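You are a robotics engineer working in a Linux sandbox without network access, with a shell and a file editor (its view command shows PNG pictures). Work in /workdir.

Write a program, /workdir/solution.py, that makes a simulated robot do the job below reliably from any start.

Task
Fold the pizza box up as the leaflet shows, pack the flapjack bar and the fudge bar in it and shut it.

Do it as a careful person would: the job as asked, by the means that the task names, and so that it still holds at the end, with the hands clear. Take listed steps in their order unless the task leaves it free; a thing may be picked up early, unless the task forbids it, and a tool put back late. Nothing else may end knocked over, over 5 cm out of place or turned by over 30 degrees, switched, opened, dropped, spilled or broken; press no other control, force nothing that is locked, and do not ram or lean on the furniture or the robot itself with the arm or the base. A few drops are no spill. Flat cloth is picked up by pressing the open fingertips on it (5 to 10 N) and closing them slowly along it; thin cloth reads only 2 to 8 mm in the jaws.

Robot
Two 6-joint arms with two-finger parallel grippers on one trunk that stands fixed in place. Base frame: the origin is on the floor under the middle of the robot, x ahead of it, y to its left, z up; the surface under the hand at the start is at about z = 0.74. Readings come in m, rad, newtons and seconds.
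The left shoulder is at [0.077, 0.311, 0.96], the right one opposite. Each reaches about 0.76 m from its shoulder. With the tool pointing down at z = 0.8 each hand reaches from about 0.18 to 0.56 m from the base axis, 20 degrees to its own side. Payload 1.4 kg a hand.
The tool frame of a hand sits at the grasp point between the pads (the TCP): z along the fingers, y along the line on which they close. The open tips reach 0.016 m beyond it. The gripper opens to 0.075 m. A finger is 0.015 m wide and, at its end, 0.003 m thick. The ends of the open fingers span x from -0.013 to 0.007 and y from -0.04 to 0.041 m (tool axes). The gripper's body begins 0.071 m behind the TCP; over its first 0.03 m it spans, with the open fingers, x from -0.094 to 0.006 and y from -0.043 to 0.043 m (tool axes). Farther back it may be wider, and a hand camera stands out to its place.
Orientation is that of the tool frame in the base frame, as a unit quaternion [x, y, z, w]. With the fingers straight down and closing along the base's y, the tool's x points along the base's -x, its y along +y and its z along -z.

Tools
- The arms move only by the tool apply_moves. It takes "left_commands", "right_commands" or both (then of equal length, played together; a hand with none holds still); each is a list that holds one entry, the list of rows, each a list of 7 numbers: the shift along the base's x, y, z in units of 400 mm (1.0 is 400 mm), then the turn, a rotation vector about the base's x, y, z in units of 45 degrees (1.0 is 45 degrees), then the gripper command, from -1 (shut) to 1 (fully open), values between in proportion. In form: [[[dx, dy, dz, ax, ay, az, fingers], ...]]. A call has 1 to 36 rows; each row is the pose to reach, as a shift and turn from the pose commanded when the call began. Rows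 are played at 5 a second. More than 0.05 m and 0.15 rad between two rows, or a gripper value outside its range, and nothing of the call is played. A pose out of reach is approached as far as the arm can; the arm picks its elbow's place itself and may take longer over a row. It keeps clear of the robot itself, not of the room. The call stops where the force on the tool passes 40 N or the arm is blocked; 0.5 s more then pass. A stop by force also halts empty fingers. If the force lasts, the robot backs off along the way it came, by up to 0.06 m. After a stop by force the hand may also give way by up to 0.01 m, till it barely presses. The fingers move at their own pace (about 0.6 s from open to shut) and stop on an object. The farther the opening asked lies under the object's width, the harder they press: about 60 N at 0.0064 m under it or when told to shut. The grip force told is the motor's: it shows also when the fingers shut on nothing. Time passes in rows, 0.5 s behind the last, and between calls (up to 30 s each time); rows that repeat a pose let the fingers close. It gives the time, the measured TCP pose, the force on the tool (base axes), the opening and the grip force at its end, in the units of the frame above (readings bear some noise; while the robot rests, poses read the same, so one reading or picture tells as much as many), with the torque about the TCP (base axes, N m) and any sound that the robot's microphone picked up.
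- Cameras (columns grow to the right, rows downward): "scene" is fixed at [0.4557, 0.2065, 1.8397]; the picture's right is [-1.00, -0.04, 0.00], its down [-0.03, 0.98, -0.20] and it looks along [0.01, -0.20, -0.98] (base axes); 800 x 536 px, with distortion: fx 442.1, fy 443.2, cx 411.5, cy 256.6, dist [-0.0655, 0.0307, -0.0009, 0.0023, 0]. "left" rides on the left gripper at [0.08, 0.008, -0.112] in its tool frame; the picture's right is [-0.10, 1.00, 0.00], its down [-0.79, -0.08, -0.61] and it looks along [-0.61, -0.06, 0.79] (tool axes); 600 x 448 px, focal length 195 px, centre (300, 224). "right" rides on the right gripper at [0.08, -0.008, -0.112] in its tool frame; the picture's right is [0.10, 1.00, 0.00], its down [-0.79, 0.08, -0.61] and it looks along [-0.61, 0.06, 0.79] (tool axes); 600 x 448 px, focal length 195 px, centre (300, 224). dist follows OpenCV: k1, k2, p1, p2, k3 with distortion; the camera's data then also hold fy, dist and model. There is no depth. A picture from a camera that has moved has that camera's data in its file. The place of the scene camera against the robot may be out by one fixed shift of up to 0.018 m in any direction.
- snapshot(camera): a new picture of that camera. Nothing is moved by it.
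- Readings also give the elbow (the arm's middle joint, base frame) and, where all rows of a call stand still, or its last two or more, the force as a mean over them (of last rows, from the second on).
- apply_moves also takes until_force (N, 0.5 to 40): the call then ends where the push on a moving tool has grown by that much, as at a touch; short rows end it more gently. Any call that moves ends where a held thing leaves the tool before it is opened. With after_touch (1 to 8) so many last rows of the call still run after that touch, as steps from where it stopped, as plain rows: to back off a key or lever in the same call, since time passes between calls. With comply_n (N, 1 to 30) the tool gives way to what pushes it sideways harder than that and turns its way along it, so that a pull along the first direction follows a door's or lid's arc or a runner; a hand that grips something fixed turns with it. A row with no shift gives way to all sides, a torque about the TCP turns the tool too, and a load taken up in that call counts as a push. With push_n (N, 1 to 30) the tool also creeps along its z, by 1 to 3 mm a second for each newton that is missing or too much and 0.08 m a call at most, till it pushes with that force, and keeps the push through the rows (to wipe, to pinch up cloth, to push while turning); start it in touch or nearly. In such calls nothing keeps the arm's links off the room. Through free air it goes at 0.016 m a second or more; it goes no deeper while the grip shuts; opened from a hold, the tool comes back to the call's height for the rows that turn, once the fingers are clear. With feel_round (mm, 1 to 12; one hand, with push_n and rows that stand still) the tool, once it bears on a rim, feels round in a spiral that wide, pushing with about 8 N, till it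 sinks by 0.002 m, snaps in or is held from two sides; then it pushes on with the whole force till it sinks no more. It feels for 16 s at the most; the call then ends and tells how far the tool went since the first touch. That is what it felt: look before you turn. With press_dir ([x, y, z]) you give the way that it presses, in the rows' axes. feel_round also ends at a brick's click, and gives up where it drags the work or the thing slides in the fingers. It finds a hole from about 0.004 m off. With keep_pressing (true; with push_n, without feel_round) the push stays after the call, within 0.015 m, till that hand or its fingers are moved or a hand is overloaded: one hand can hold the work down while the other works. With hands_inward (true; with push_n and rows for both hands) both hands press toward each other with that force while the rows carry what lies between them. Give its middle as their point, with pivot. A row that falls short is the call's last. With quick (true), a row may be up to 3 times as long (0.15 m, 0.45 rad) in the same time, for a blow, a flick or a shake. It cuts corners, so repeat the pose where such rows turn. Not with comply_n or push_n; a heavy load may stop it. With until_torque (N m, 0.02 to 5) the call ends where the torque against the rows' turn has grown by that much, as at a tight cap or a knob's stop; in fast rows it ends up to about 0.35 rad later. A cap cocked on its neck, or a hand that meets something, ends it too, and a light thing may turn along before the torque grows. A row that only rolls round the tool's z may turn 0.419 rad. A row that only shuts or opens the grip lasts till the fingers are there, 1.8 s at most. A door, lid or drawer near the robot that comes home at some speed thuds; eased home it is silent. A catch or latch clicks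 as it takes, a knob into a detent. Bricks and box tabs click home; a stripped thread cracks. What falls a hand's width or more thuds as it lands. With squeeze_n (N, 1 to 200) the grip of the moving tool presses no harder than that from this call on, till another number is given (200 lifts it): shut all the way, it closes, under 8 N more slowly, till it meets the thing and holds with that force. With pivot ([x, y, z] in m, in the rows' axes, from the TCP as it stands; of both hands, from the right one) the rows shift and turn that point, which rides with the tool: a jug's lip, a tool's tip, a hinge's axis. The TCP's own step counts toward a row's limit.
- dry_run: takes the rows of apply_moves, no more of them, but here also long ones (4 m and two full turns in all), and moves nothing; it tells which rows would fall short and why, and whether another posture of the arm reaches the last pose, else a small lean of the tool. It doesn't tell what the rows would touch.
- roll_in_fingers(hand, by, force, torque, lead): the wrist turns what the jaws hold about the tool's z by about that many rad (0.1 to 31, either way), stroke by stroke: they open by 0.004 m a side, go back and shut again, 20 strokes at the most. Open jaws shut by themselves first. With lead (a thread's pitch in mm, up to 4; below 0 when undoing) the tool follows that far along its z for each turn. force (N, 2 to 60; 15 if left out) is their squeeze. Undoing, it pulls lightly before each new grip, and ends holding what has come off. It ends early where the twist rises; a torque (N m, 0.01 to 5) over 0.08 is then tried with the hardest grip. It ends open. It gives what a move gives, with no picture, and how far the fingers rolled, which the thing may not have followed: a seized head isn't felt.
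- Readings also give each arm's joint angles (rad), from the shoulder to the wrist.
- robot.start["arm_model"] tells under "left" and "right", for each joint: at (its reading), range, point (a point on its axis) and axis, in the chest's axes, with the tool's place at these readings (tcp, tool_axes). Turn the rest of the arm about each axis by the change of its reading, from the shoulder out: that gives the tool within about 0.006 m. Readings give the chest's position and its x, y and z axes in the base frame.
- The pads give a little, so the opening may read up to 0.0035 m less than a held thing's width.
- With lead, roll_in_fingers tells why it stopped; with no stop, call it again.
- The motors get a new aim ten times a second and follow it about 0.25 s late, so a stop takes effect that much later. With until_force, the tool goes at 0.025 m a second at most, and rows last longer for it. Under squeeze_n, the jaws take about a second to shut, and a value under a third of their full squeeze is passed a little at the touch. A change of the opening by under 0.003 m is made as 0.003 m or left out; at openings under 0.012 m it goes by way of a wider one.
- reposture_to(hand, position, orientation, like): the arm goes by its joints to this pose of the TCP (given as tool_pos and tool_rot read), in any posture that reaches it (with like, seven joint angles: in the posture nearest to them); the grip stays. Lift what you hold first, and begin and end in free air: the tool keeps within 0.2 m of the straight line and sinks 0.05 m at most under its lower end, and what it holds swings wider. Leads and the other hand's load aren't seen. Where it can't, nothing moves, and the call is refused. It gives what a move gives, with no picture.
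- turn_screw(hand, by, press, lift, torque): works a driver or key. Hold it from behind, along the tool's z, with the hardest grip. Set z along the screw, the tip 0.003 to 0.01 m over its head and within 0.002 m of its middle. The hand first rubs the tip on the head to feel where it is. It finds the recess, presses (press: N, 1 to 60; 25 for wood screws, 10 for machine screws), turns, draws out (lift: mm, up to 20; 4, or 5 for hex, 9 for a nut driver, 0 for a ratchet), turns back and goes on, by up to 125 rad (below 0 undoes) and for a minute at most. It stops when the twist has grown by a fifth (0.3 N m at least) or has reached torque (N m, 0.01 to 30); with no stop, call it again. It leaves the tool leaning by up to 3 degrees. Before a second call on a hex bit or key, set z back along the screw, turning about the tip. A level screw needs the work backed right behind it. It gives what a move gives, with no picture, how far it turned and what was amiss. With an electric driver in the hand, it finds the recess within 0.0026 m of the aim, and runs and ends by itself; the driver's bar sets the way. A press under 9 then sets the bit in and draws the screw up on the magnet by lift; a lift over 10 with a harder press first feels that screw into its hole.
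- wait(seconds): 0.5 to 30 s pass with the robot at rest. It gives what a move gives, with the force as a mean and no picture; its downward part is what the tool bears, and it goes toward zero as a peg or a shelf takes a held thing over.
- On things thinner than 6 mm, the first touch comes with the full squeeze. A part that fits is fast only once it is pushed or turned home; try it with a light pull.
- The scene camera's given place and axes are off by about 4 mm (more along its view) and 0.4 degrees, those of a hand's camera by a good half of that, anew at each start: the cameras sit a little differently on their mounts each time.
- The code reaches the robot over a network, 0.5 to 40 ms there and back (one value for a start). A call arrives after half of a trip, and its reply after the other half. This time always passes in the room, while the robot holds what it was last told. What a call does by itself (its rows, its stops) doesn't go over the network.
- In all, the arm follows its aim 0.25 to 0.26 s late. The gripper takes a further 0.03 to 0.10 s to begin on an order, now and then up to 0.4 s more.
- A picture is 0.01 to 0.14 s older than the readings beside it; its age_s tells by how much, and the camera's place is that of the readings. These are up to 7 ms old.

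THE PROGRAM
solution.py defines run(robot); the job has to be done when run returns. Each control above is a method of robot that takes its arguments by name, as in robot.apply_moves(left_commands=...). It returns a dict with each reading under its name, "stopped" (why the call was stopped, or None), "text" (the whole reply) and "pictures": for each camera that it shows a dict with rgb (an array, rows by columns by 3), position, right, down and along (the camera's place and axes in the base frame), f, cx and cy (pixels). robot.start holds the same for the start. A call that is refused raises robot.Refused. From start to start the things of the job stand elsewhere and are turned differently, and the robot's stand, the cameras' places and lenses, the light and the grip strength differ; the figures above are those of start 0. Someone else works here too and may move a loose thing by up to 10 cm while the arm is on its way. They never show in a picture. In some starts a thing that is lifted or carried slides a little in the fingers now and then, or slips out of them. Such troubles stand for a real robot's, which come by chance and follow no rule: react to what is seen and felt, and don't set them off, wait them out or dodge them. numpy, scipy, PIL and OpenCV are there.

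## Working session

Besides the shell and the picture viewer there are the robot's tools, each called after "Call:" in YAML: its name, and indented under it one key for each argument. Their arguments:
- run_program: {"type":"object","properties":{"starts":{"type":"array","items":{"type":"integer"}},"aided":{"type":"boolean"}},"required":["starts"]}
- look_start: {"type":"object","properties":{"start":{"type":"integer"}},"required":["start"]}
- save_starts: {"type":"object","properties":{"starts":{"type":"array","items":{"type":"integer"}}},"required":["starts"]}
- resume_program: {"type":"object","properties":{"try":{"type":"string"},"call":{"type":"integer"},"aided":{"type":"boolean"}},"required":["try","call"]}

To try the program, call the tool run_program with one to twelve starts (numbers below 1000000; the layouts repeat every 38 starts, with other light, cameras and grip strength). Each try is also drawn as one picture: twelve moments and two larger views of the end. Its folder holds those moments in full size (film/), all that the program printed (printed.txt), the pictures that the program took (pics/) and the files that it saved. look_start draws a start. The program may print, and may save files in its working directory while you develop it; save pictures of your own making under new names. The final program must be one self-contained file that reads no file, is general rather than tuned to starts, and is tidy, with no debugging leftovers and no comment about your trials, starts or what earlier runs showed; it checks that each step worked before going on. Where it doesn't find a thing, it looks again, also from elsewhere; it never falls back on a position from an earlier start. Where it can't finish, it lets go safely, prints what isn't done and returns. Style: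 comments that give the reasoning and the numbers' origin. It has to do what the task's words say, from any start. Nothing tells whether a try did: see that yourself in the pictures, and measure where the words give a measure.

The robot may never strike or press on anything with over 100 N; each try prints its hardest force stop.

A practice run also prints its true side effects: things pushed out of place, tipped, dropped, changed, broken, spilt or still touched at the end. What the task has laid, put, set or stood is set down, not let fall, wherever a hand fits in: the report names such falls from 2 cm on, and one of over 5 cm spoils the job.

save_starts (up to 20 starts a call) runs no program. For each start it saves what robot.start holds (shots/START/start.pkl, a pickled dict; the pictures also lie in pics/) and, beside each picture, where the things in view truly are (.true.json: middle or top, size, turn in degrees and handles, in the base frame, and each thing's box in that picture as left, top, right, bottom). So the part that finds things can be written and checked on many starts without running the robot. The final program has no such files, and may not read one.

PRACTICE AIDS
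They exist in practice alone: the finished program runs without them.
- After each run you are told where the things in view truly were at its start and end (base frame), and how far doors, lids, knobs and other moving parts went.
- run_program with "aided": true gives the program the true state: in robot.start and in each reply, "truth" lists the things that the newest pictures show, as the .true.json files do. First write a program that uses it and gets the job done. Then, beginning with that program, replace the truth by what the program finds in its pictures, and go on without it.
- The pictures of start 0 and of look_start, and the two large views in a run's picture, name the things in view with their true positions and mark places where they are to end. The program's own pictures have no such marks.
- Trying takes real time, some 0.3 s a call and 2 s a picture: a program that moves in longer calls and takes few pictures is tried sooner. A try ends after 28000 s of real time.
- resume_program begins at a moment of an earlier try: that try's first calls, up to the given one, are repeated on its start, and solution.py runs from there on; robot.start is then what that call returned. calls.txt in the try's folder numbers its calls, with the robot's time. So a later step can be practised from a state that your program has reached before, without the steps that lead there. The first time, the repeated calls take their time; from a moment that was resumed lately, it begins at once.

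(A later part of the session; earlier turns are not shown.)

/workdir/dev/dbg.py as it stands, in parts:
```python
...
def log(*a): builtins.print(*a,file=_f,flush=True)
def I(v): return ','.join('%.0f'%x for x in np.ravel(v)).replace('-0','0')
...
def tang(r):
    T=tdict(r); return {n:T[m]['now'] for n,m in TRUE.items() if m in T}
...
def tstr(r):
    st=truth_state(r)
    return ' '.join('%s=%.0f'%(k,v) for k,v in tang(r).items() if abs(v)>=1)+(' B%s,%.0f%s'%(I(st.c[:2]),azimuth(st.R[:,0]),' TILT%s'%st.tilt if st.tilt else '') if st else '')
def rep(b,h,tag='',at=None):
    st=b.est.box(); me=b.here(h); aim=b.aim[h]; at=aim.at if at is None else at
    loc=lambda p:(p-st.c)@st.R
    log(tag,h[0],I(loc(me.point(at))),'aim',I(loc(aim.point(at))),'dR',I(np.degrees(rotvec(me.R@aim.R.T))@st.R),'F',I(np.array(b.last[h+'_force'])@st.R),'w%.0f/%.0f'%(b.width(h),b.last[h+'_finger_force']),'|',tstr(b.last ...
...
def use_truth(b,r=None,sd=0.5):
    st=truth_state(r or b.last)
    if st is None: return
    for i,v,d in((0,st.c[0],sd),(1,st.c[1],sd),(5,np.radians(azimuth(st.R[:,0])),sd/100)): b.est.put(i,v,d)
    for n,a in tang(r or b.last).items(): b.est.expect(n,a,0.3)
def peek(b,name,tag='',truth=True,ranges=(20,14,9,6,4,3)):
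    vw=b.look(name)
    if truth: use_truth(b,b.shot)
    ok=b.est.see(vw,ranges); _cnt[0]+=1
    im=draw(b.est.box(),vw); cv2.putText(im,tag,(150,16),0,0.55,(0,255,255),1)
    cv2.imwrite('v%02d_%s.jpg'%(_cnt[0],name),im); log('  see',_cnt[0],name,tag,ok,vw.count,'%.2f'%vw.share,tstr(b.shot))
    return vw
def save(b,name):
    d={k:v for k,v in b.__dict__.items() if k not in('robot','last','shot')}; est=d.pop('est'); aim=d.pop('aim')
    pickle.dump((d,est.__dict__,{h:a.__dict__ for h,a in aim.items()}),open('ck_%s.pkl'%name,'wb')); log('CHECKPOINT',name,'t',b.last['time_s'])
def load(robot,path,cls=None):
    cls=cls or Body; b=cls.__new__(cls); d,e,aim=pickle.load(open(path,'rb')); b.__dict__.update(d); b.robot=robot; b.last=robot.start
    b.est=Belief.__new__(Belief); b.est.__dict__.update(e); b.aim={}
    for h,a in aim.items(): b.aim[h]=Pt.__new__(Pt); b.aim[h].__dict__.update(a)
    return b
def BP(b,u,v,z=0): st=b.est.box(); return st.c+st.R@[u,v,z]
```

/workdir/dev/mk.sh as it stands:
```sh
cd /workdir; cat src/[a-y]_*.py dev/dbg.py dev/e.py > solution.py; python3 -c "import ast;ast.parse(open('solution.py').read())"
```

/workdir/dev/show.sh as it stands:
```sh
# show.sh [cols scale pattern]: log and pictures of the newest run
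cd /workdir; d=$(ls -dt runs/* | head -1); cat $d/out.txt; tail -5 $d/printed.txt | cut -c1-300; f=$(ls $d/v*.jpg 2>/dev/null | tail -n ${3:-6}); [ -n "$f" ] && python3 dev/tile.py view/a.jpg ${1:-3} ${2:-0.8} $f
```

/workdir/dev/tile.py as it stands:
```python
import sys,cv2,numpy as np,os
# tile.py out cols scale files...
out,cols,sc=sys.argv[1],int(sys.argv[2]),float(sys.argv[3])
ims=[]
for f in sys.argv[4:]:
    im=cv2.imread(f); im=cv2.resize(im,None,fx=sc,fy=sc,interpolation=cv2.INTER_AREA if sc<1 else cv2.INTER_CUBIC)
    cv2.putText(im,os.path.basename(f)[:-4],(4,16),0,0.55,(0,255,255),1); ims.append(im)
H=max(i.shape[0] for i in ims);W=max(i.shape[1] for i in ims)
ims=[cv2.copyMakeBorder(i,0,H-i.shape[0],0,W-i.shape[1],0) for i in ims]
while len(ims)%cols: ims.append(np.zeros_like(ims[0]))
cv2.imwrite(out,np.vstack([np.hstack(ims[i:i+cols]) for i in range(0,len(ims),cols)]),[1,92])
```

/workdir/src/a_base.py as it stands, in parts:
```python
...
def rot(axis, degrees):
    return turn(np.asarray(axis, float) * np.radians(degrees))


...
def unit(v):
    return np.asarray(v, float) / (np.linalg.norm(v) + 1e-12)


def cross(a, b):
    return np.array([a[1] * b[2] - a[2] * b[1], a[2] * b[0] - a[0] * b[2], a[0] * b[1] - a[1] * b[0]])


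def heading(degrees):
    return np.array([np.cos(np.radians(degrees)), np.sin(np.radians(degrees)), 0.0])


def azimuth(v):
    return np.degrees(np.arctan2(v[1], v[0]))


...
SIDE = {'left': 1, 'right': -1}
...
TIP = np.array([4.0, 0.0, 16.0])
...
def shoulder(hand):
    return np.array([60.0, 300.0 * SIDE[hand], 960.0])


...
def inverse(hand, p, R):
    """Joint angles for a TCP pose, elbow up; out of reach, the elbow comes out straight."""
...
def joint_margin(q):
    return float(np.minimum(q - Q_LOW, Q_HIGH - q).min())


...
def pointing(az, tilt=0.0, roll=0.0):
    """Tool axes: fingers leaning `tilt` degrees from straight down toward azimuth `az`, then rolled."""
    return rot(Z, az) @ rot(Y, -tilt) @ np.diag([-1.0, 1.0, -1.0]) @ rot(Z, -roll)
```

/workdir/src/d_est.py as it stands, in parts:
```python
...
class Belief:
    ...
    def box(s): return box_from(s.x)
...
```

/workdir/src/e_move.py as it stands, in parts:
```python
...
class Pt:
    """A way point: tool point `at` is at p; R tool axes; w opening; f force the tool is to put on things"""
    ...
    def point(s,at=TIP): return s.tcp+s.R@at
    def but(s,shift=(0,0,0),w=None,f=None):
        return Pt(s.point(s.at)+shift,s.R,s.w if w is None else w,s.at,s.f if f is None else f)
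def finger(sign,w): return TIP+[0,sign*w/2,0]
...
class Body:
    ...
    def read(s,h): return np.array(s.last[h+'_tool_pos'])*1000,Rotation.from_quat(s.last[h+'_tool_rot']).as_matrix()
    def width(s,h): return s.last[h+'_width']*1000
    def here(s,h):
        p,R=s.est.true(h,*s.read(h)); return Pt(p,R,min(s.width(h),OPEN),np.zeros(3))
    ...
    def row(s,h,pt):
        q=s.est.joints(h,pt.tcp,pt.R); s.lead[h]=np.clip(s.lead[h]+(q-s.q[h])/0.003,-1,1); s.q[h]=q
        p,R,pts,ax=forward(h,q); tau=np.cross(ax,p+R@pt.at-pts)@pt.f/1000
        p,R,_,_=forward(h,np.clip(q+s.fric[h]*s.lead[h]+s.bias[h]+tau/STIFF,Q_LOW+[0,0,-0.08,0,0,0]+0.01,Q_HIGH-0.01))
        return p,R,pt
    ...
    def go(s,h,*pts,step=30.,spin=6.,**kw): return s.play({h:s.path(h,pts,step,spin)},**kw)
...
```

```bash
cd /workdir; sh dev/show.sh 3 0.8 6
```

```text
  see 1 right  True 254 0.81  B393,-17,41
  see 2 right  True 248 0.89  B393,-17,41
  see 3 right  True 210 0.79  B393,-17,41
  see 4 right  True 124 0.62 side-=5 B393,-17,41
2:75.1/0=0.0 2:69.6/21=0.1 -4:69.3/19=7.0 -10:68.7/21=15.4 -16:50.2/0=4.9 -16:74.2/0=4.9 0:75.1/0=4.9
   !! stopped in row 2 (right hand): the force on the tool passed its limit at 40 N (the readings are from after the stop); the commanded pose is now the measured one ['stops so far: 1, the hardest at 40 N', 'stopped in row 2 (right hand): the force on the tool passed its limit at 40 N (the readings are from after the stop); the commanded pose is now the measured one']
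   !! None ['stops so far: 1, the hardest at 40 N']
   !! None ['stops so far: 1, the hardest at 40 N']
   !! None ['stops so far: 1, the hardest at 40 N']
   !! stopped in row 3 (right hand): the force on the tool passed its limit at 40 N (the readings are from after the stop); the commanded pose is now the measured one ['stops so far: 2, the hardest at 40 N', 'stopped in row 3 (right hand): the force on the tool passed its limit at 40 N (the readings are from after the stop); the commanded pose is now the measured one']
  see 5 right  True 133 0.80 side-=7 B391,-15,41
   !! None ['stops so far: 2, the hardest at 40 N']
   !! None ['stops so far: 2, the hardest at 40 N']
   !! None ['stops so far: 2, the hardest at 40 N']
2:75.1/0=4.9 2:57.7/22=7.7 -4:57.4/20=15.0 -10:57.1/18=21.6 -16:56.3/0=7.2 -16:74.2/0=1.0 0:75.1/0=5.3
   !! None ['stops so far: 2, the hardest at 40 N']
   !! None ['stops so far: 2, the hardest at 40 N']
   !! None ['stops so far: 2, the hardest at 40 N']
   !! None ['stops so far: 2, the hardest at 40 N']
   !! None ['stops so far: 2, the hardest at 40 N']
   !! None ['stops so far: 2, the hardest at 40 N']
   !! None ['stops so far: 2, the hardest at 40 N']
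   !! None ['stops so far: 2, the hardest at 40 N']
   !! None ['stops so far: 2, the hardest at 40 N']
   !! None ['stops so far: 2, the hardest at 40 N']
   !! None ['stops so far: 2, the hardest at 40 N']
   !! None ['stops so far: 2, the hardest at 40 N']
  see 6 right  True 79 0.86 side-=55 B375,1,44
   !! None ['stops so far: 2, the hardest at 40 N']
   !! None ['stops so far: 2, the hardest at 40 N']
   !! None ['stops so far: 2, the hardest at 40 N']
2:74.8/0=5.3 2:72.8/22=5.3 -4:72.5/20=12.2 -10:54.2/10=18.5 -16:49.6/22=23.6 -22:49.6/22=30.3 -28:49.6/22=36.2 -34:49.6/22=42.2 -40:49.6/21=48.5 -46:48.7/22=55.3 -46:73.7/0=25.0 0:75.1/0=24.6
   !! None ['stops so far: 2, the hardest at 40 N']
   !! None ['stops so far: 2, the hardest at 40 N']
   !! None ['stops so far: 2, the hardest at 40 N']
   !! None ['stops so far: 2, the hardest at 40 N']
   !! None ['stops so far: 2, the hardest at 40 N']
   !! None ['stops so far: 2, the hardest at 40 N']
   !! None ['stops so far: 2, the hardest at 40 N']
   !! None ['stops so far: 2, the hardest at 40 N']
   !! None ['stops so far: 2, the hardest at 40 N']
   !! None ['stops so far: 2, the hardest at 40 N']
   !! None ['stops so far: 2, the hardest at 40 N']
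   !! stopped in row 2 (right hand): the force on the tool passed its limit at 40 N (the readings are from after the stop); the commanded pose is now the measured one ['stops so far: 3, the hardest at 40 N', 'stopped in row 2 (right hand): the force on the tool passed its limit at 40 N (the readings are from after the stop); the commanded pose is now the measured one']
  see 7 right  False 34 0.33 side-=108 B366,-6,47 TILT1
   !! None ['stops so far: 3, the hardest at 40 N']
   !! None ['stops so far: 3, the hardest at 40 N']
   !! None ['stops so far: 3, the hardest at 40 N']
2:74.8/0=24.6 2:58.0/14=25.6 -4:45.5/22=34.8 -10:45.5/20=41.3 -16:45.2/18=47.3 -22:44.7/22=54.2 -28:44.1/18=60.6 -34:42.3/19=67.9 -40:38.0/18=76.8 -46:23.5/4=107.6 -46:73.4/0=55.2 0:74.8/0=55.2
   !! None ['stops so far: 3, the hardest at 40 N']
   !! None ['stops so far: 3, the hardest at 40 N']
   !! None ['stops so far: 3, the hardest at 40 N']
   !! None ['stops so far: 3, the hardest at 40 N']
   !! None ['stops so far: 3, the hardest at 40 N']
  see 8 right  True 156 0.47 side-=78 B364,-5,47
   !! None ['stops so far: 3, the hardest at 40 N']
   !! None ['stops so far: 3, the hardest at 40 N']
   !! None ['stops so far: 3, the hardest at 40 N']
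2:74.5/0=55.2 2:53.4/5=55.0 -4:30.2/0=78.0 -4:74.5/0=55.2 0:75.1/0=55.2
   !! None ['stops so far: 3, the hardest at 40 N']
   !! None ['stops so far: 3, the hardest at 40 N']
  see 9 right  True 171 0.78 side-=55 B363,-4,47
   !! None ['stops so far: 3, the hardest at 40 N']
   !! None ['stops so far: 3, the hardest at 40 N']
   !! None ['stops so far: 3, the hardest at 40 N']
   !! None ['stops so far: 3, the hardest at 40 N']
   !! None ['stops so far: 3, the hardest at 40 N']
   !! None ['stops so far: 3, the hardest at 40 N']
  see 10 right  True 142 0.70 side-=55 B362,-3,48
   !! None ['stops so far: 3, the hardest at 40 N']
   !! None ['stops so far: 3, the hardest at 40 N']
   !! None ['stops so far: 3, the hardest at 40 N']
2:74.8/0=-0.0 2:68.7/14=0.0 -4:68.4/12=7.8 -10:52.8/0=-0.6 -10:74.5/0=-0.6 0:75.1/0=-0.6
   !! None ['stops so far: 3, the hardest at 40 N']
   !! None ['stops so far: 3, the hardest at 40 N']
   !! None ['stops so far: 3, the hardest at 40 N']
   !! None ['stops so far: 3, the hardest at 40 N']
   !! None ['stops so far: 3, the hardest at 40 N']
  see 11 right  True 173 0.81 side+=-2 side-=55 B361,-2,48
   !! None ['stops so far: 3, the hardest at 40 N']
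   !! None ['stops so far: 3, the hardest at 40 N']
   !! None ['stops so far: 3, the hardest at 40 N']
2:75.1/0=-3.8 2:57.1/2=-6.5 -4:31.6/1=-1.5 -4:74.5/0=-1.5 0:75.1/0=-1.5
   !! None ['stops so far: 3, the hardest at 40 N']
   !! None ['stops so far: 3, the hardest at 40 N']
   !! None ['stops so far: 3, the hardest at 40 N']
   !! None ['stops so far: 3, the hardest at 40 N']
   !! None ['stops so far: 3, the hardest at 40 N']
   !! None ['stops so far: 3, the hardest at 40 N']
  see 12 right  True 159 0.70 side-=55 B361,-2,48
   !! None ['stops so far: 3, the hardest at 40 N']
   !! None ['stops so far: 3, the hardest at 40 N']
   !! None ['stops so far: 3, the hardest at 40 N']
2:75.1/0=-1.5 2:72.8/16=-1.3 -4:72.5/14=7.2 -10:60.0/0=-0.9 -10:74.5/0=-0.9 0:74.8/0=-0.9
   !! None ['stops so far: 3, the hardest at 40 N']
   !! None ['stops so far: 3, the hardest at 40 N']
   !! None ['stops so far: 3, the hardest at 40 N']
   !! None ['stops so far: 3, the hardest at 40 N']
   !! None ['stops so far: 3, the hardest at 40 N']
   !! None ['stops so far: 3, the hardest at 40 N']
  see 13 right  True 154 0.73 side+=-1 side-=55 B361,-1,48
   !! None ['stops so far: 3, the hardest at 40 N']
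   !! None ['stops so far: 3, the hardest at 40 N']
   !! None ['stops so far: 3, the hardest at 40 N']
2:74.8/0=-0.9 2:71.9/14=-0.9 -4:71.6/13=6.9 -10:53.1/0=-1.0 -10:74.2/0=-1.0 0:74.5/0=-1.0
   !! None ['stops so far: 3, the hardest at 40 N']
   !! None ['stops so far: 3, the hardest at 40 N']
   !! None ['stops so far: 3, the hardest at 40 N']
   !! None ['stops so far: 3, the hardest at 40 N']
   !! None ['stops so far: 3, the hardest at 40 N']
   !! None ['stops so far: 3, the hardest at 40 N']
   !! None ['stops so far: 3, the hardest at 40 N']
  see 14 right  True 141 0.68 side-=55 B360,1,48
   !! None ['stops so far: 3, the hardest at 40 N']
   !! None ['stops so far: 3, the hardest at 40 N']
   !! None ['stops so far: 3, the hardest at 40 N']
2:74.8/1=-1.0 2:73.4/17=-0.6 -4:73.1/15=7.3 -10:72.5/11=15.3 -16:44.9/0=-0.5 -16:74.2/0=-0.5 0:74.8/0=-0.5
   !! None ['stops so far: 3, the hardest at 40 N']
CHECKPOINT a t 141.8
```

```bash
cd /workdir; sed -i "s/_STD=('time_s',/_STD=('stops so far','stopped in row','time_s',/; s/log('   !!',s.last\['stopped'\],x)/log('   !!',(s.last['stopped'] or '')[:90],x)/" dev/dbg.py
tail -3 runs/015_start2/calls.txt | cut -c1-200
cat > dev/e.py <<'E'
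def run(robot):
    b=load(robot,'/workdir/runs/015_start2/ck_a.pkl'); use_truth(b); h='right'
    st=b.est.box(); az=azimuth(st.R[:,0]); U,V=st.R[:,0],st.R[:,1]; R0=pointing(az); sg,name=1,'side-'
    def P(d,z,a,w,f=0): return Pt(BP(b,-10,sg*(d-86.6),z),rot(U,sg*a)@R0,w,finger(sg,w),(0,0,-f))
    def g(*a,n=1,**k): b.go(h,*[P(*a)]*n,step=12,spin=5,**k); return '%d:%.1f/%.0f=%.1f'%(a[2],b.width(h),b.last[h+'_finger_force'],tang(b.last)[name])
    def wait(t): b.last=robot.wait(seconds=t); return 'wait%d=%.1f'%(t,tang(b.last)[name])
    b.go(h,P(60,110,0,75),P(30,70,-20,75),free=True); peek(b,h); F=14
    log(g(30,10,-20,75),g(30,2.6,-20,75,F),g(32,2.6,-30,55,F),g(32,2.6,-30,45,F),g(32,2.6,-30,36,F),g(32,2.6,-30,30,F),wait(15),g(32,2.6,-30,75,F,n=2),wait(2)); peek(b,h)
    use_truth(b)
    log(g(32,8,-25,75),g(45,8,-25,75),g(45,2.6,-25,75,F),g(45,2.6,-30,45,F),g(45,2.6,-30,35,F),g(45,2.6,-30,25,F),g(45,2.6,-30,75,F,n=2),wait(2)); peek(b,h)
    use_truth(b)
    log(g(45,8,-25,75),g(60,8,-25,75),g(60,2.6,-25,75,F),g(60,2.6,-30,45,F),g(60,2.6,-30,35,F),g(60,2.6,-30,25,F),g(60,2.6,-30,18,F),g(60,2.6,-30,12,F)); peek(b,h)
    log(g(60,2.6,-30,75,F,n=2),wait(2),wait(20)); peek(b,h)
    b.go(h,P(60,110,-20,75)); rep(b,h); save(b,'b')
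E
sh dev/mk.sh
```

```text
121 139.7 s apply_moves
122 140.7 s apply_moves
123 141.8 s apply_moves
```

Call:
resume_program:
  try: "015_start2"
  call: 123
  aided: true

```text
start 2: the program ran to its end; ended at 216 s after 35 calls; force stops 4, the hardest at 40 N; side effects: none; picture: runs/016_start2/film.png
truly, at the start (base frame, m): pizza box middle [0.393, -0.017, 0.741], turned 131.0 degrees; flapjack bar middle [0.594, 0.215, 0.748], turned -124.0 degrees; pizza box inside top [0.392, -0.018, 0.743], turned 131.0 degrees; fudge bar middle [0.683, 0.07, 0.748], turned 73.0 degrees; pizza box back wall middle [0.304, -0.095, 0.741], turned to -0.0 degrees (shut 90.0, open 0.0); pizza box left back ear middle [0.379, -0.179, 0.741], turned to 0.0 degrees (shut 90.0, open 0.0); pizza box lid middle [0.219, -0.169, 0.741], turned to 0.0 degrees (shut 90.0, open 0.0); pizza box right back ear middle [0.23, -0.009, 0.741], turned to 0.0 degrees (shut 90.0, open 0.0); pizza box left lid wing middle [0.284, -0.249, 0.741], turned to 0.0 degrees (shut 90.0, open 0.0); pizza box right lid wing middle [0.149, -0.094, 0.741], turned to 0.0 degrees (shut 90.0, open 0.0); pizza box left side middle [0.467, -0.102, 0.741], turned to -0.0 degrees (shut 90.0, open 0.0); pizza box right side middle [0.318, 0.068, 0.741], turned to -0.0 degrees (shut 90.0, open 0.0); pizza box lid flap middle [0.138, -0.241, 0.741], turned to 0.0 degrees (shut 90.0, open 0.0); pizza box front wall middle [0.482, 0.061, 0.741], turned to -0.0 degrees (shut 90.0, open 0.0); pizza box left front ear middle [0.556, -0.024, 0.741], turned to -0.0 degrees (shut 90.0, open 0.0); pizza box right front ear middle [0.407, 0.146, 0.741], turned to -0.0 degrees (shut 90.0, open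 0.0)
truly, at the end (base frame, m): pizza box middle [0.294, 0.043, 0.742], turned 144.0 degrees; flapjack bar middle [0.594, 0.215, 0.748], turned -124.0 degrees; pizza box inside top [0.293, 0.042, 0.743], turned 144.0 degrees; fudge bar middle [0.683, 0.07, 0.748], turned 73.0 degrees; pizza box left side middle [0.377, -0.018, 0.762], turned to 50.0 degrees (shut 90.0, open 0.0); pizza box left back ear middle [0.308, -0.113, 0.762], turned to 0.0 degrees (shut 90.0, open 0.0); pizza box left front ear middle [0.447, 0.077, 0.762], turned to 0.1 degrees (shut 90.0, open 0.0); pizza box back wall middle [0.224, -0.053, 0.742], turned to -0.0 degrees (shut 90.0, open 0.0); pizza box front wall middle [0.364, 0.139, 0.742], turned to 0.1 degrees (shut 90.0, open 0.0); pizza box wall top middle [0.381, 0.163, 0.742], turned to -0.0 degrees (shut 90.0, open 0.0); pizza box right side middle [0.202, 0.11, 0.741], turned to -0.4 degrees (shut 90.0, open 0.0); pizza box inner wall middle [0.398, 0.186, 0.742], turned to 0.0 degrees (shut 90.0, open 0.0); pizza box right back ear middle [0.133, 0.015, 0.741], turned to 0.0 degrees (shut 90.0, open 0.0); pizza box right front ear middle [0.272, 0.205, 0.741], turned to -0.0 degrees (shut 90.0, open 0.0); pizza box lid middle [0.157, -0.144, 0.741], turned to 0.0 degrees (shut 90.0, open 0.0); pizza box left lid wing middle [0.238, -0.207, 0.742], turned to 0.2 degrees (shut 90.0, open 0.0)
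truly, parts that move: pizza box back wall turns from 90 (shut) to 0 (open) degrees: -0 at the start, -0 to 0.3 on the way, -0 at the end; pizza box left back ear turns from 90 (shut) to 0 (open) degrees: 0 at the start, 0 to 0 on the way, 0 at the end; pizza box lid turns from 90 (shut) to 0 (open) degrees: 0 at the start, -0.1 to 0 on the way, 0 at the end; pizza box right back ear turns from 90 (shut) to 0 (open) degrees: 0 at the start, 0 to 0.1 on the way, 0 at the end; pizza box left lid wing turns from 90 (shut) to 0 (open) degrees: 0 at the start, 0 to 0.3 on the way, 0.2 at the end; pizza box right lid wing turns from 90 (shut) to 0 (open) degrees: 0 at the start, 0 to 0 on the way, -0 at the end; pizza box left side turns from 90 (shut) to 0 (open) degrees: -0 at the start, -0 to 107.7 on the way, 50 at the end; pizza box right side turns from 90 (shut) to 0 (open) degrees: -0 at the start, -6.5 to 15.3 on the way, -0.4 at the end
```

```bash
cd /workdir; sh dev/show.sh 3 0.8 6
```

```text
  see 1 right  True 253 0.90 side-=55 B360,1,48
-20:74.8/0=54.9 -20:74.2/0=54.9 -30:54.5/0=70.0 -30:44.4/0=69.7 -30:35.4/0=80.5 -30:30.2/0=86.5 wait15=86.6 -30:74.2/0=55.2 wait2=55.2
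  see 2 right  True 173 0.91 side-=55 B346,11,49
   !! stopped in row 1 (right hand): the force on the tool passed its limit at 40 N (the reading []
-25:74.8/0=55.1 -25:74.8/0=55.1 -25:74.8/0=50.5 -30:45.8/5=58.1 -30:36.0/8=67.0 -30:22.9/1=94.5 -30:74.2/0=55.2 wait2=55.2
  see 3 right  True 167 0.88 side-=55 B311,34,51
-25:74.8/0=55.1 -25:74.8/0=55.2 -25:74.2/0=50.0 -30:44.4/0=50.0 -30:34.8/0=50.0 -30:24.1/0=50.0 -30:17.4/0=50.0 -30:11.9/0=50.0
  see 4 right  True 160 0.92 side-=50 B298,42,53
-30:74.5/0=50.0 wait2=50.0 wait20=50.0
  see 5 right  True 191 0.95 side-=50 B295,43,53
 r -10,-24,123 aim -10,-27,110 dR -1,0,1 F -1,1,-1 w75/0 | side-=50 B294,43,54
CHECKPOINT b t 216.4
```

View /workdir/view/a.jpg

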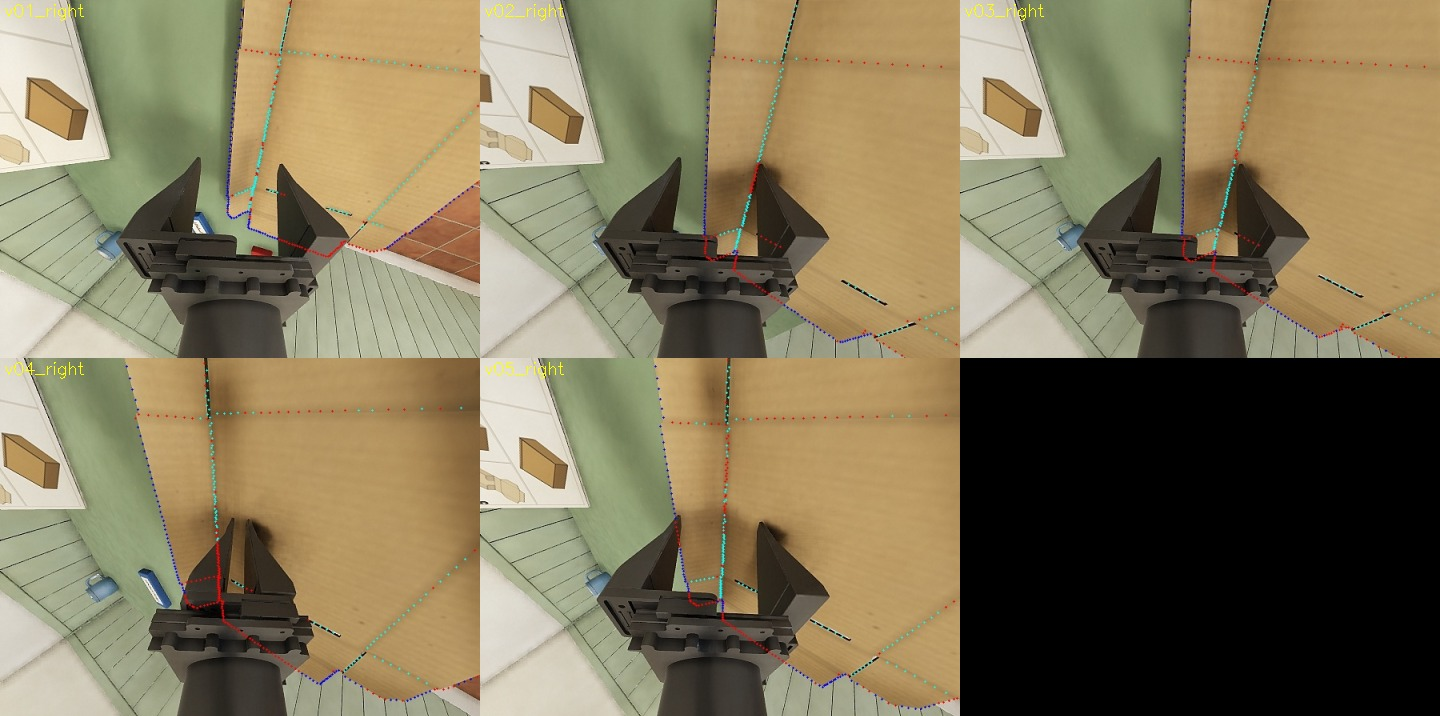

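View /workdir/runs/016_start2/film.png

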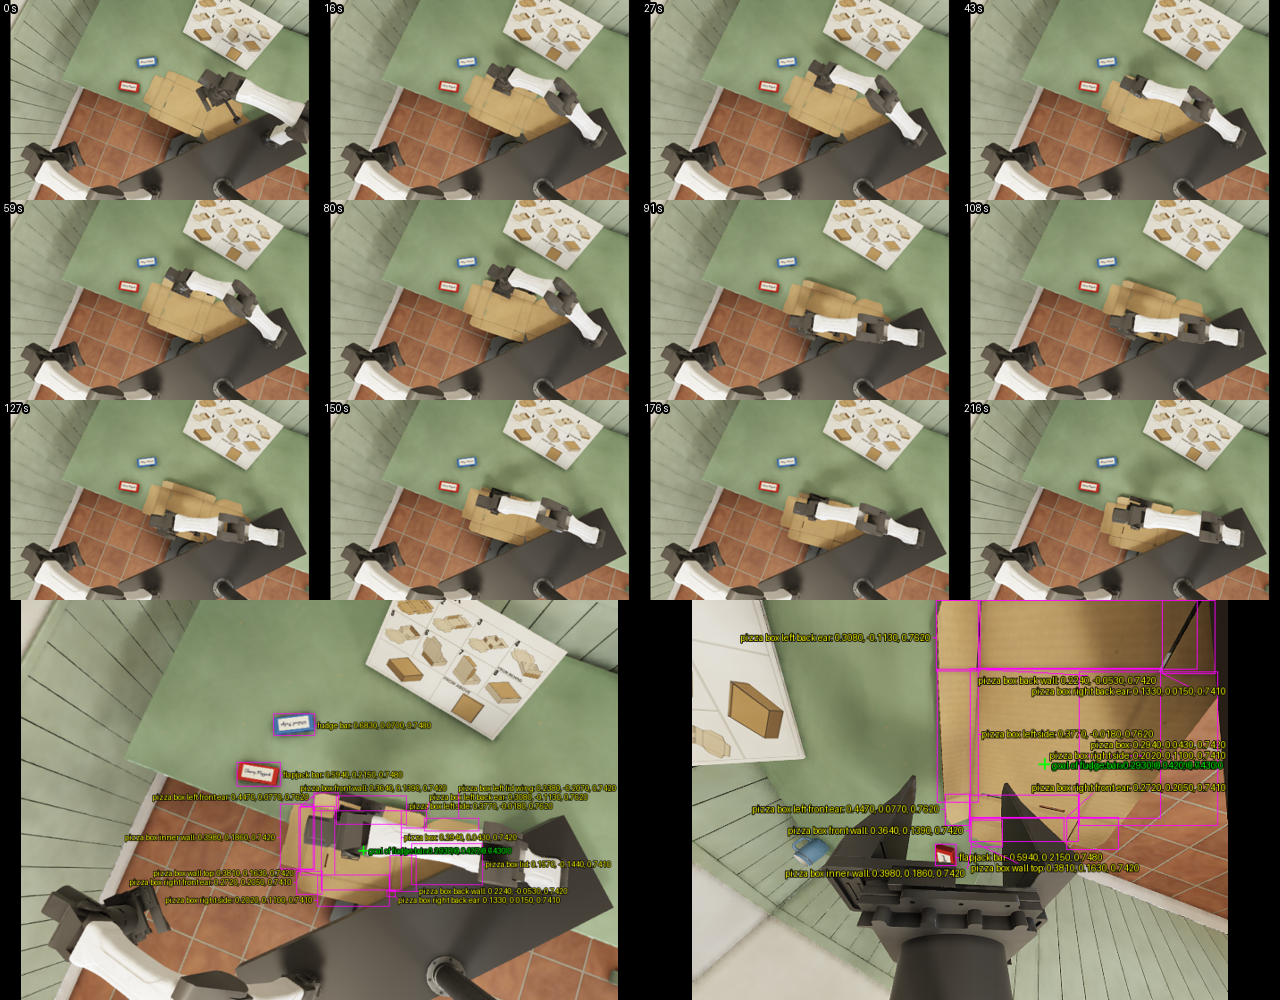

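```bash
cd /workdir; cat >> dev/dbg.py <<'E'
def axes(h,p,z,y,sign=0):
    z=unit(z); y=unit(y-z*(y@z)); best=None
    for s in ((1,-1) if not sign else (sign,)):
        R=np.array([cross(s*y,z),s*y,z]).T; m=abs(inverse(h,p,R)[5])
        if best is None or m<best[0]: best=(m,R,s)
    return best[1],best[2]
def lean(d,deg): return -Z*np.cos(np.radians(deg))+unit(d)*np.sin(np.radians(deg))
def calib(b,h,u=0,v=0):
    p=BP(b,u,v,110); az=azimuth(p-shoulder(h)); r=np.linalg.norm((p-shoulder(h))[:2]); t=np.clip((r-380)/5,0,40)
    b.go(h,Pt(p,pointing(az,t,-35),75),free=True); peek(b,h,ranges=(30,20,12,8,5,4,3))
    b.go(h,Pt(p-30*Z,pointing(az,t+5,35),75),free=True); peek(b,h)
def away(b,h):
    p=b.aim[h].point(); q=shoulder(h)+heading(SIDE[h]*0)*260; q[2]=930
    b.go(h,b.aim[h].but(Z*max(0,860-p[2]),f=(0,0,0)),Pt(q,pointing(0),b.aim[h].w),free=True)
E
cat > dev/e.py <<'E'
def run(robot):
    b=Body(robot); use_truth(b)
    st=b.est.box(); U,V=st.R[:,0],st.R[:,1]
    calib(b,'right',-20,-50); away(b,'right'); calib(b,'left',20,30)
    R,_=axes('left',BP(b,0,30),lean(-V,25),U); H=lambda z,f=0:Pt(BP(b,0,30,z),R,75,TIP,(0,0,-f))
    b.go('left',H(30),free=True); peek(b,'left'); b.go('left',H(8),H(2.6,20),step=6); rep(b,'left')
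    h='right'; name='side-'; out=-V
    for tilt,w,N in((0,0,7),(20,0,7),(20,75,7),(35,0,7),(10,0,12),(20,0,4)):
        R,s=axes(h,BP(b,0,-145),lean(V,tilt),V); at=TIP+[0,-s*w/2,0] if w else TIP+[0,s*2.5,0]
        def P(r,phi,z=0,fin=0,fd=0):
            c,sn=np.cos(np.radians(phi)),np.sin(np.radians(phi)); e=out*c+Z*sn
            return Pt(BP(b,0,-86.6,z+1.3*0)+e*r,R,w,at,-e*fin-Z*fd)
        def g(*pts,**k): b.go(h,*pts,step=5,**k); return '%s=%.1f'%(I((b.here(h).point(at)-BP(b,0,-86.6))@st.R),tang(b.last)[name])
        use_truth(b); b.go(h,P(62,0,60),P(62,0,20),free=True)
        if tilt==0: peek(b,h)
        log(tilt,w,N,g(P(62,0,6),P(62,0,0,0,5)),g(P(53,0,0,N,3),P(53,0,0,N,2)),*[g(P(53,a,0,N)) for a in(4,8,12)],g(P(53,12,0,N),P(53,12,0,N),P(53,12,0,N),P(53,12,0,N)),g(P(70,12)),tstr(b.last))
        b.go(h,P(65,0,60))
    save(b,'a')
E
sh dev/mk.sh
```

```text
(no output)
```

Call:
run_program:
  starts: [2]
  aided: true

```text
start 2: the program ran to its end; ended at 84 s after 67 calls; force stops 1, the hardest at 40 N; side effects: stall box is still touched; picture: runs/017_start2/film.png
truly, at the start (base frame, m): pizza box middle [0.393, -0.017, 0.741], turned 131.0 degrees; flapjack bar middle [0.594, 0.215, 0.748], turned -124.0 degrees; pizza box inside top [0.392, -0.018, 0.743], turned 131.0 degrees; fudge bar middle [0.683, 0.07, 0.748], turned 73.0 degrees; pizza box back wall middle [0.304, -0.095, 0.741], turned to -0.0 degrees (shut 90.0, open 0.0); pizza box left back ear middle [0.379, -0.179, 0.741], turned to 0.0 degrees (shut 90.0, open 0.0); pizza box lid middle [0.219, -0.169, 0.741], turned to 0.0 degrees (shut 90.0, open 0.0); pizza box right back ear middle [0.23, -0.009, 0.741], turned to 0.0 degrees (shut 90.0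, open 0.0); pizza box left lid wing middle [0.284, -0.249, 0.741], turned to 0.0 degrees (shut 90.0, open 0.0); pizza box right lid wing middle [0.149, -0.094, 0.741], turned to 0.0 degrees (shut 90.0, open 0.0); pizza box left side middle [0.467, -0.102, 0.741], turned to -0.0 degrees (shut 90.0, open 0.0); pizza box right side middle [0.318, 0.068, 0.741], turned to -0.0 degrees (shut 90.0, open 0.0); pizza box lid flap middle [0.138, -0.241, 0.741], turned to 0.0 degrees (shut 90.0, open 0.0); pizza box front wall middle [0.482, 0.061, 0.741], turned to -0.0 degrees (shut 90.0, open 0.0); pizza box left front ear middle [0.556, -0.024, 0.741], turned to -0.0 degrees (shut 90.0, open 0.0); pizza box right front ear middle [0.407, 0.146, 0.741], turned to -0.0 degrees (shut 90.0, open 0.0)
truly, at the end (base frame, m): pizza box middle [0.395, -0.019, 0.741], turned 131.0 degrees; flapjack bar middle [0.594, 0.215, 0.748], turned -124.0 degrees; pizza box inside top [0.394, -0.02, 0.743], turned 131.0 degrees; fudge bar middle [0.683, 0.07, 0.748], turned 73.0 degrees; pizza box left side middle [0.47, -0.104, 0.741], turned to -0.0 degrees (shut 90.0, open 0.0); pizza box right side middle [0.321, 0.066, 0.742], turned to 0.0 degrees (shut 90.0, open 0.0); pizza box left back ear middle [0.381, -0.181, 0.742], turned to 0.3 degrees (shut 90.0, open 0.0); pizza box back wall middle [0.306, -0.097, 0.741], turned to 0.0 degrees (shut 90.0, open 0.0); pizza box front wall middle [0.485, 0.059, 0.742], turned to 0.0 degrees (shut 90.0, open 0.0); pizza box right back ear middle [0.233, -0.011, 0.742], turned to 0.0 degrees (shut 90.0, open 0.0); pizza box left front ear middle [0.558, -0.027, 0.742], turned to 0.1 degrees (shut 90.0, open 0.0); pizza box right front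 ear middle [0.41, 0.143, 0.742], turned to 0.0 degrees (shut 90.0, open 0.0); pizza box wall top middle [0.507, 0.078, 0.742], turned to -0.0 degrees (shut 90.0, open 0.0); pizza box inner wall middle [0.529, 0.098, 0.742], turned to -0.0 degrees (shut 90.0, open 0.0); pizza box left lid wing middle [0.286, -0.251, 0.742], turned to 0.0 degrees (shut 90.0, open 0.0); pizza box lid middle [0.221, -0.171, 0.741], turned to -0.0 degrees (shut 90.0, open 0.0)
truly, parts that move: pizza box back wall turns from 90 (shut) to 0 (open) degrees: -0 at the start, -0 to -0 on the way, 0 at the end; pizza box left back ear turns from 90 (shut) to 0 (open) degrees: 0 at the start, 0 to 0.3 on the way, 0.3 at the end; pizza box lid turns from 90 (shut) to 0 (open) degrees: 0 at the start, 0 to 0 on the way, -0 at the end; pizza box right back ear turns from 90 (shut) to 0 (open) degrees: 0 at the start, 0 to 0 on the way, 0 at the end; pizza box left lid wing turns from 90 (shut) to 0 (open) degrees: 0 at the start, 0 to 0 on the way, 0 at the end; pizza box right lid wing turns from 90 (shut) to 0 (open) degrees: 0 at the start, 0 to 0 on the way, 0 at the end; pizza box left side turns from 90 (shut) to 0 (open) degrees: -0 at the start, -0 to 0.1 on the way, -0 at the end; pizza box right side turns from 90 (shut) to 0 (open) degrees: -0 at the start, -0 to -0 on the way, 0 at the end
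```

```bash
cd /workdir; sh dev/show.sh 3 0.8 6
```

```text
  see 1 right  True 248 0.87  B393,-17,41
  see 2 right  True 242 0.89  B393,-17,41
  see 3 left  True 241 0.60  B393,-17,41
  see 4 left  True 293 0.83  B393,-17,41
  see 5 left  True 266 0.75  B393,-17,41
 l -3,36,-1 aim 0,30,3 dR 1,0,0 F 1,4,26 w75/0 |  B393,-17,41
  see 6 right  True 122 0.80  B393,-17,41
0 0 7 -6,-60,10=0.0 -5,-53,10=-0.0 -5,-53,10=-0.0 -5,-53,10=0.0 -5,-53,10=0.0 -5,-53,10=0.1 -3,-68,11=0.1  B393,-17,41
20 0 7 6,-65,7=0.1 23,-66,22=0.1 21,-59,19=-0.0 15,-56,15=0.0 17,-57,21=0.0 11,-54,14=0.0 11,-61,14=0.0  B393,-17,41
20 75 7 14,-67,17=-0.0 10,-59,14=-0.0 9,-58,13=0.0 0,-55,6=0.0 12,-59,14=-0.0 12,-59,14=-0.0 11,-67,15=0.1  B393,-17,41
35 0 7 6,-64,16=-0.0 8,-61,16=-0.0 9,-62,18=-0.0 12,-62,25=-0.0 6,-59,17=-0.0 7,-59,17=-0.0 8,-64,20=-0.0  B393,-17,41
   !! stopped in row 4 (left hand): the force on the tool passed its limit at 40 N (the readings []
10 0 12 2,-65,21=-0.0 1,-59,27=-0.0 11,11,19=-0.0 9,12,17=-0.0 5,14,11=-0.0 12,12,16=0.0 -13,-13,-1=-0.0  B394,-19,41
20 0 4 10,-65,22=-0.0 4,-59,16=-0.0 3,-57,17=-0.0 7,-49,22=-0.0 1,-46,15=-0.0 8,-49,17=-0.0 5,-56,15=-0.0  B395,-19,41
CHECKPOINT a t 83.9
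```

View /workdir/runs/017_start2/film.png

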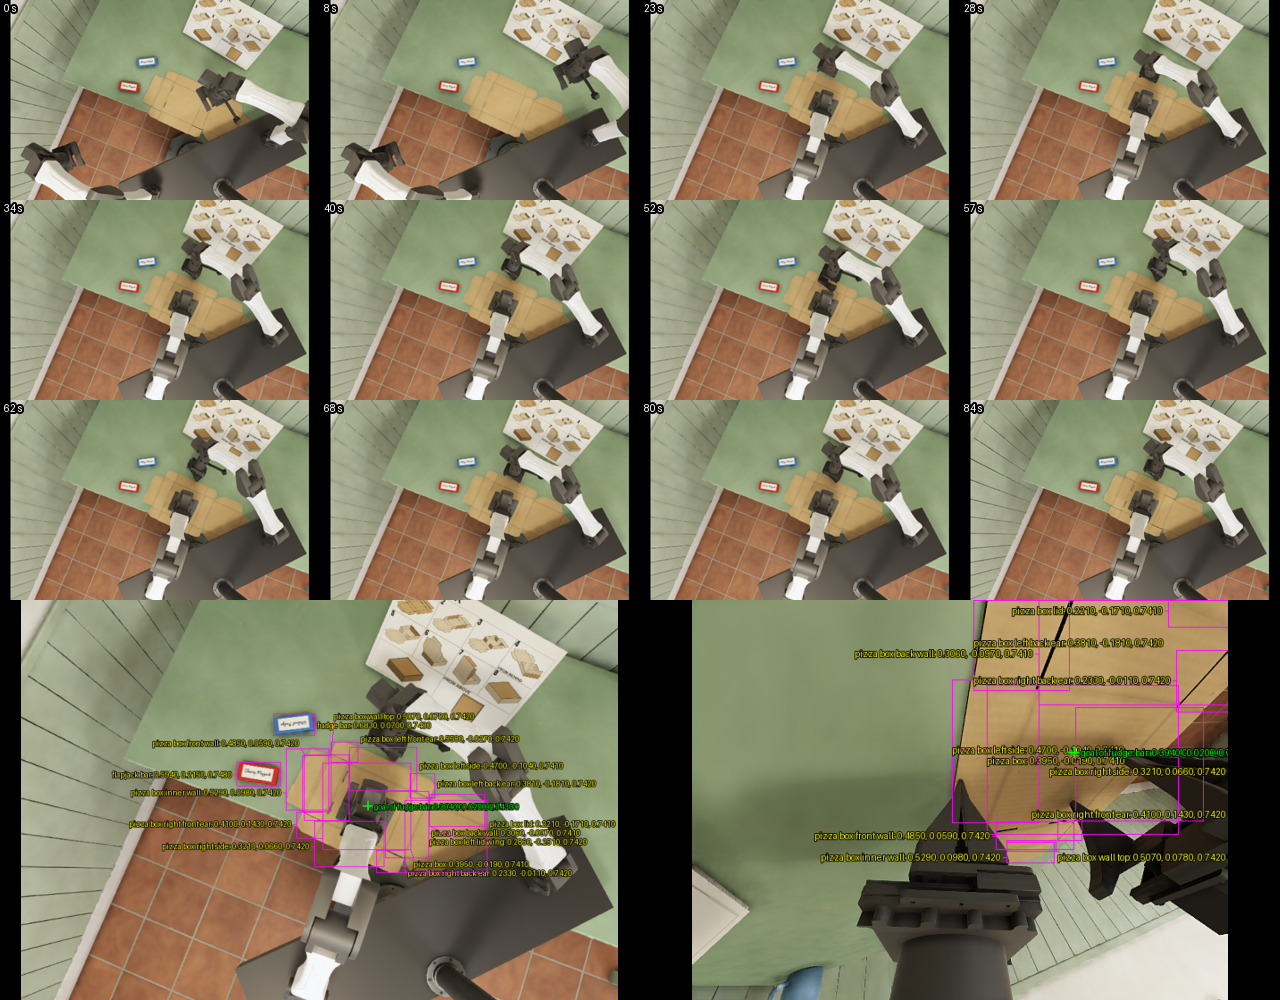

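View /workdir/view/a.jpg

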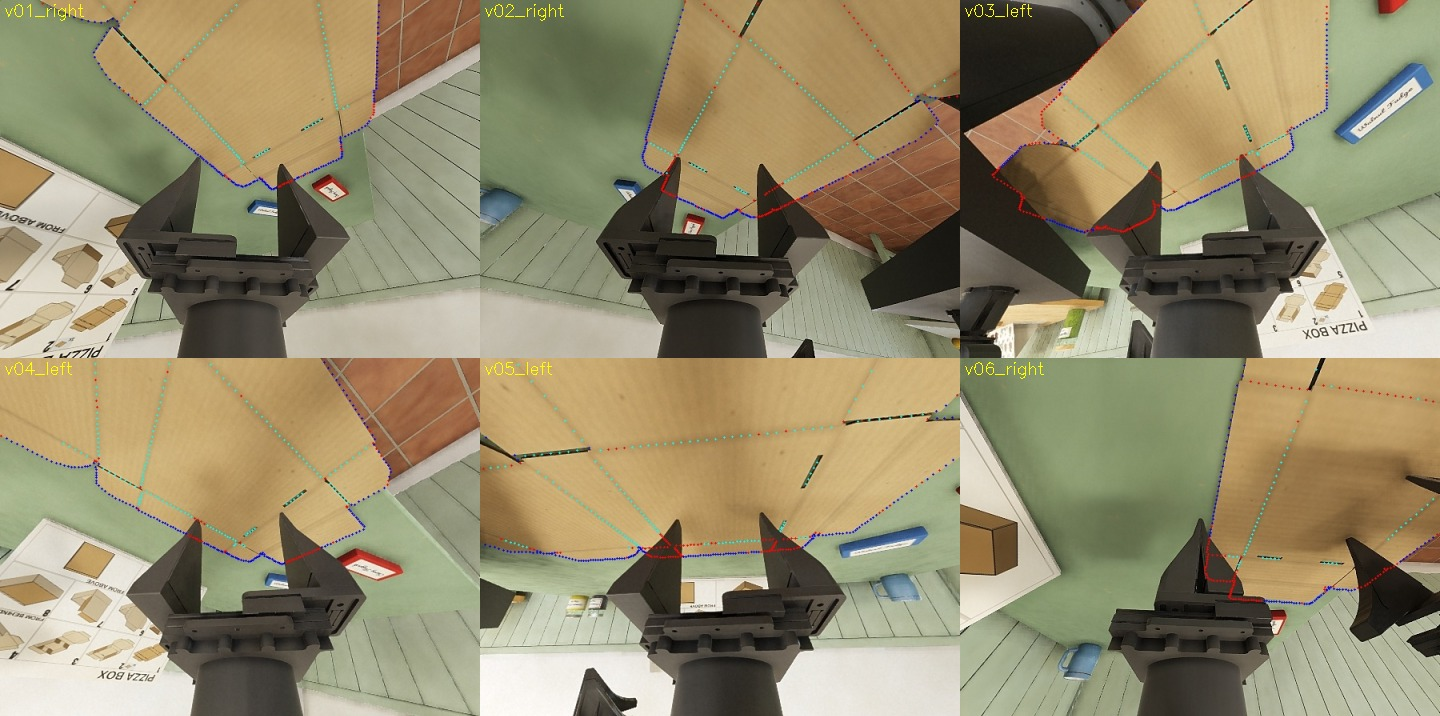

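```bash
cd /workdir; python3 - <<'E'
import re
s=open('src/e_move.py').read()
s=s.replace("""s.q[h]=q
        p,R,pts,ax""","""s.q[h]=q
        assert joint_margin(q)>0.02 and q[2]>0.5,(h,q)
        p,R,pts,ax""")
open('src/e_move.py','w').write(s)
E
cat > dev/e.py <<'E'
def run(robot):
    b=Body(robot); use_truth(b)
    st=b.est.box(); U,V=st.R[:,0],st.R[:,1]
    calib(b,'right',-20,-20); away(b,'right'); calib(b,'left',20,30)
    R,_=axes('left',BP(b,0,30),lean(-V,25),U); H=lambda v,z,f=0:Pt(BP(b,0,v,z),R,75,TIP,(0,0,-f))
    b.go('left',H(30,30),free=True); peek(b,'left'); b.go('left',H(30,8),H(30,2.6,10),step=6); b.go('left',H(-20,2.6,10),step=10); b.go('left',H(-20,2.6),H(-20,40)); use_truth(b); rep(b,'left')
    b.go('left',H(150,60),free=True)
    p=BP(b,-20,-20,0); R,_=axes('right',p,lean(U,20),V); H=lambda z,f=0:Pt(p+z*Z,R,75,TIP,(0,0,-f))
    b.go('right',H(120),H(30),free=True); peek(b,'right'); b.go('right',H(8),H(2.6,22),step=6); rep(b,'right'); save(b,'a'); log(b.calls)
    h='left'; name='side+'; out=V
    for tilt,w,N in((0,0,7),(20,0,7),(20,75,7),(35,0,7),(10,0,12),(20,0,4)):
        R,s=axes(h,BP(b,0,145),lean(-out,tilt),-out); at=TIP+[0,-s*w/2,0] if w else TIP+[0,s*2.5,0]
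        def P(r,phi,z=0,fin=0,fd=0):
            c,sn=np.cos(np.radians(phi)),np.sin(np.radians(phi)); e=out*c+Z*sn
            return Pt(BP(b,0,86.6,z+1.3*0)+e*r,R,w,at,-e*fin-Z*fd)
        def g(*pts,**k): b.go(h,*pts,step=5,**k); return '%s=%.1f'%(I((b.here(h).point(at)-BP(b,0,86.6))@st.R),tang(b.last)[name])
        use_truth(b); b.go(h,P(62,0,60),P(62,0,20),free=True)
        if tilt==0: peek(b,h)
        log(tilt,w,N,g(P(62,0,6),P(62,0,0,0,5)),g(P(53,0,0,N,3),P(53,0,0,N,2)),*[g(P(53,a,0,N)) for a in(4,8,12)],g(P(53,12,0,N),P(53,12,0,N),P(53,12,0,N),P(53,12,0,N)),g(P(70,12)),tstr(b.last))
        b.go(h,P(65,0,60))
E
sh dev/mk.sh
```

```text
(no output)
```

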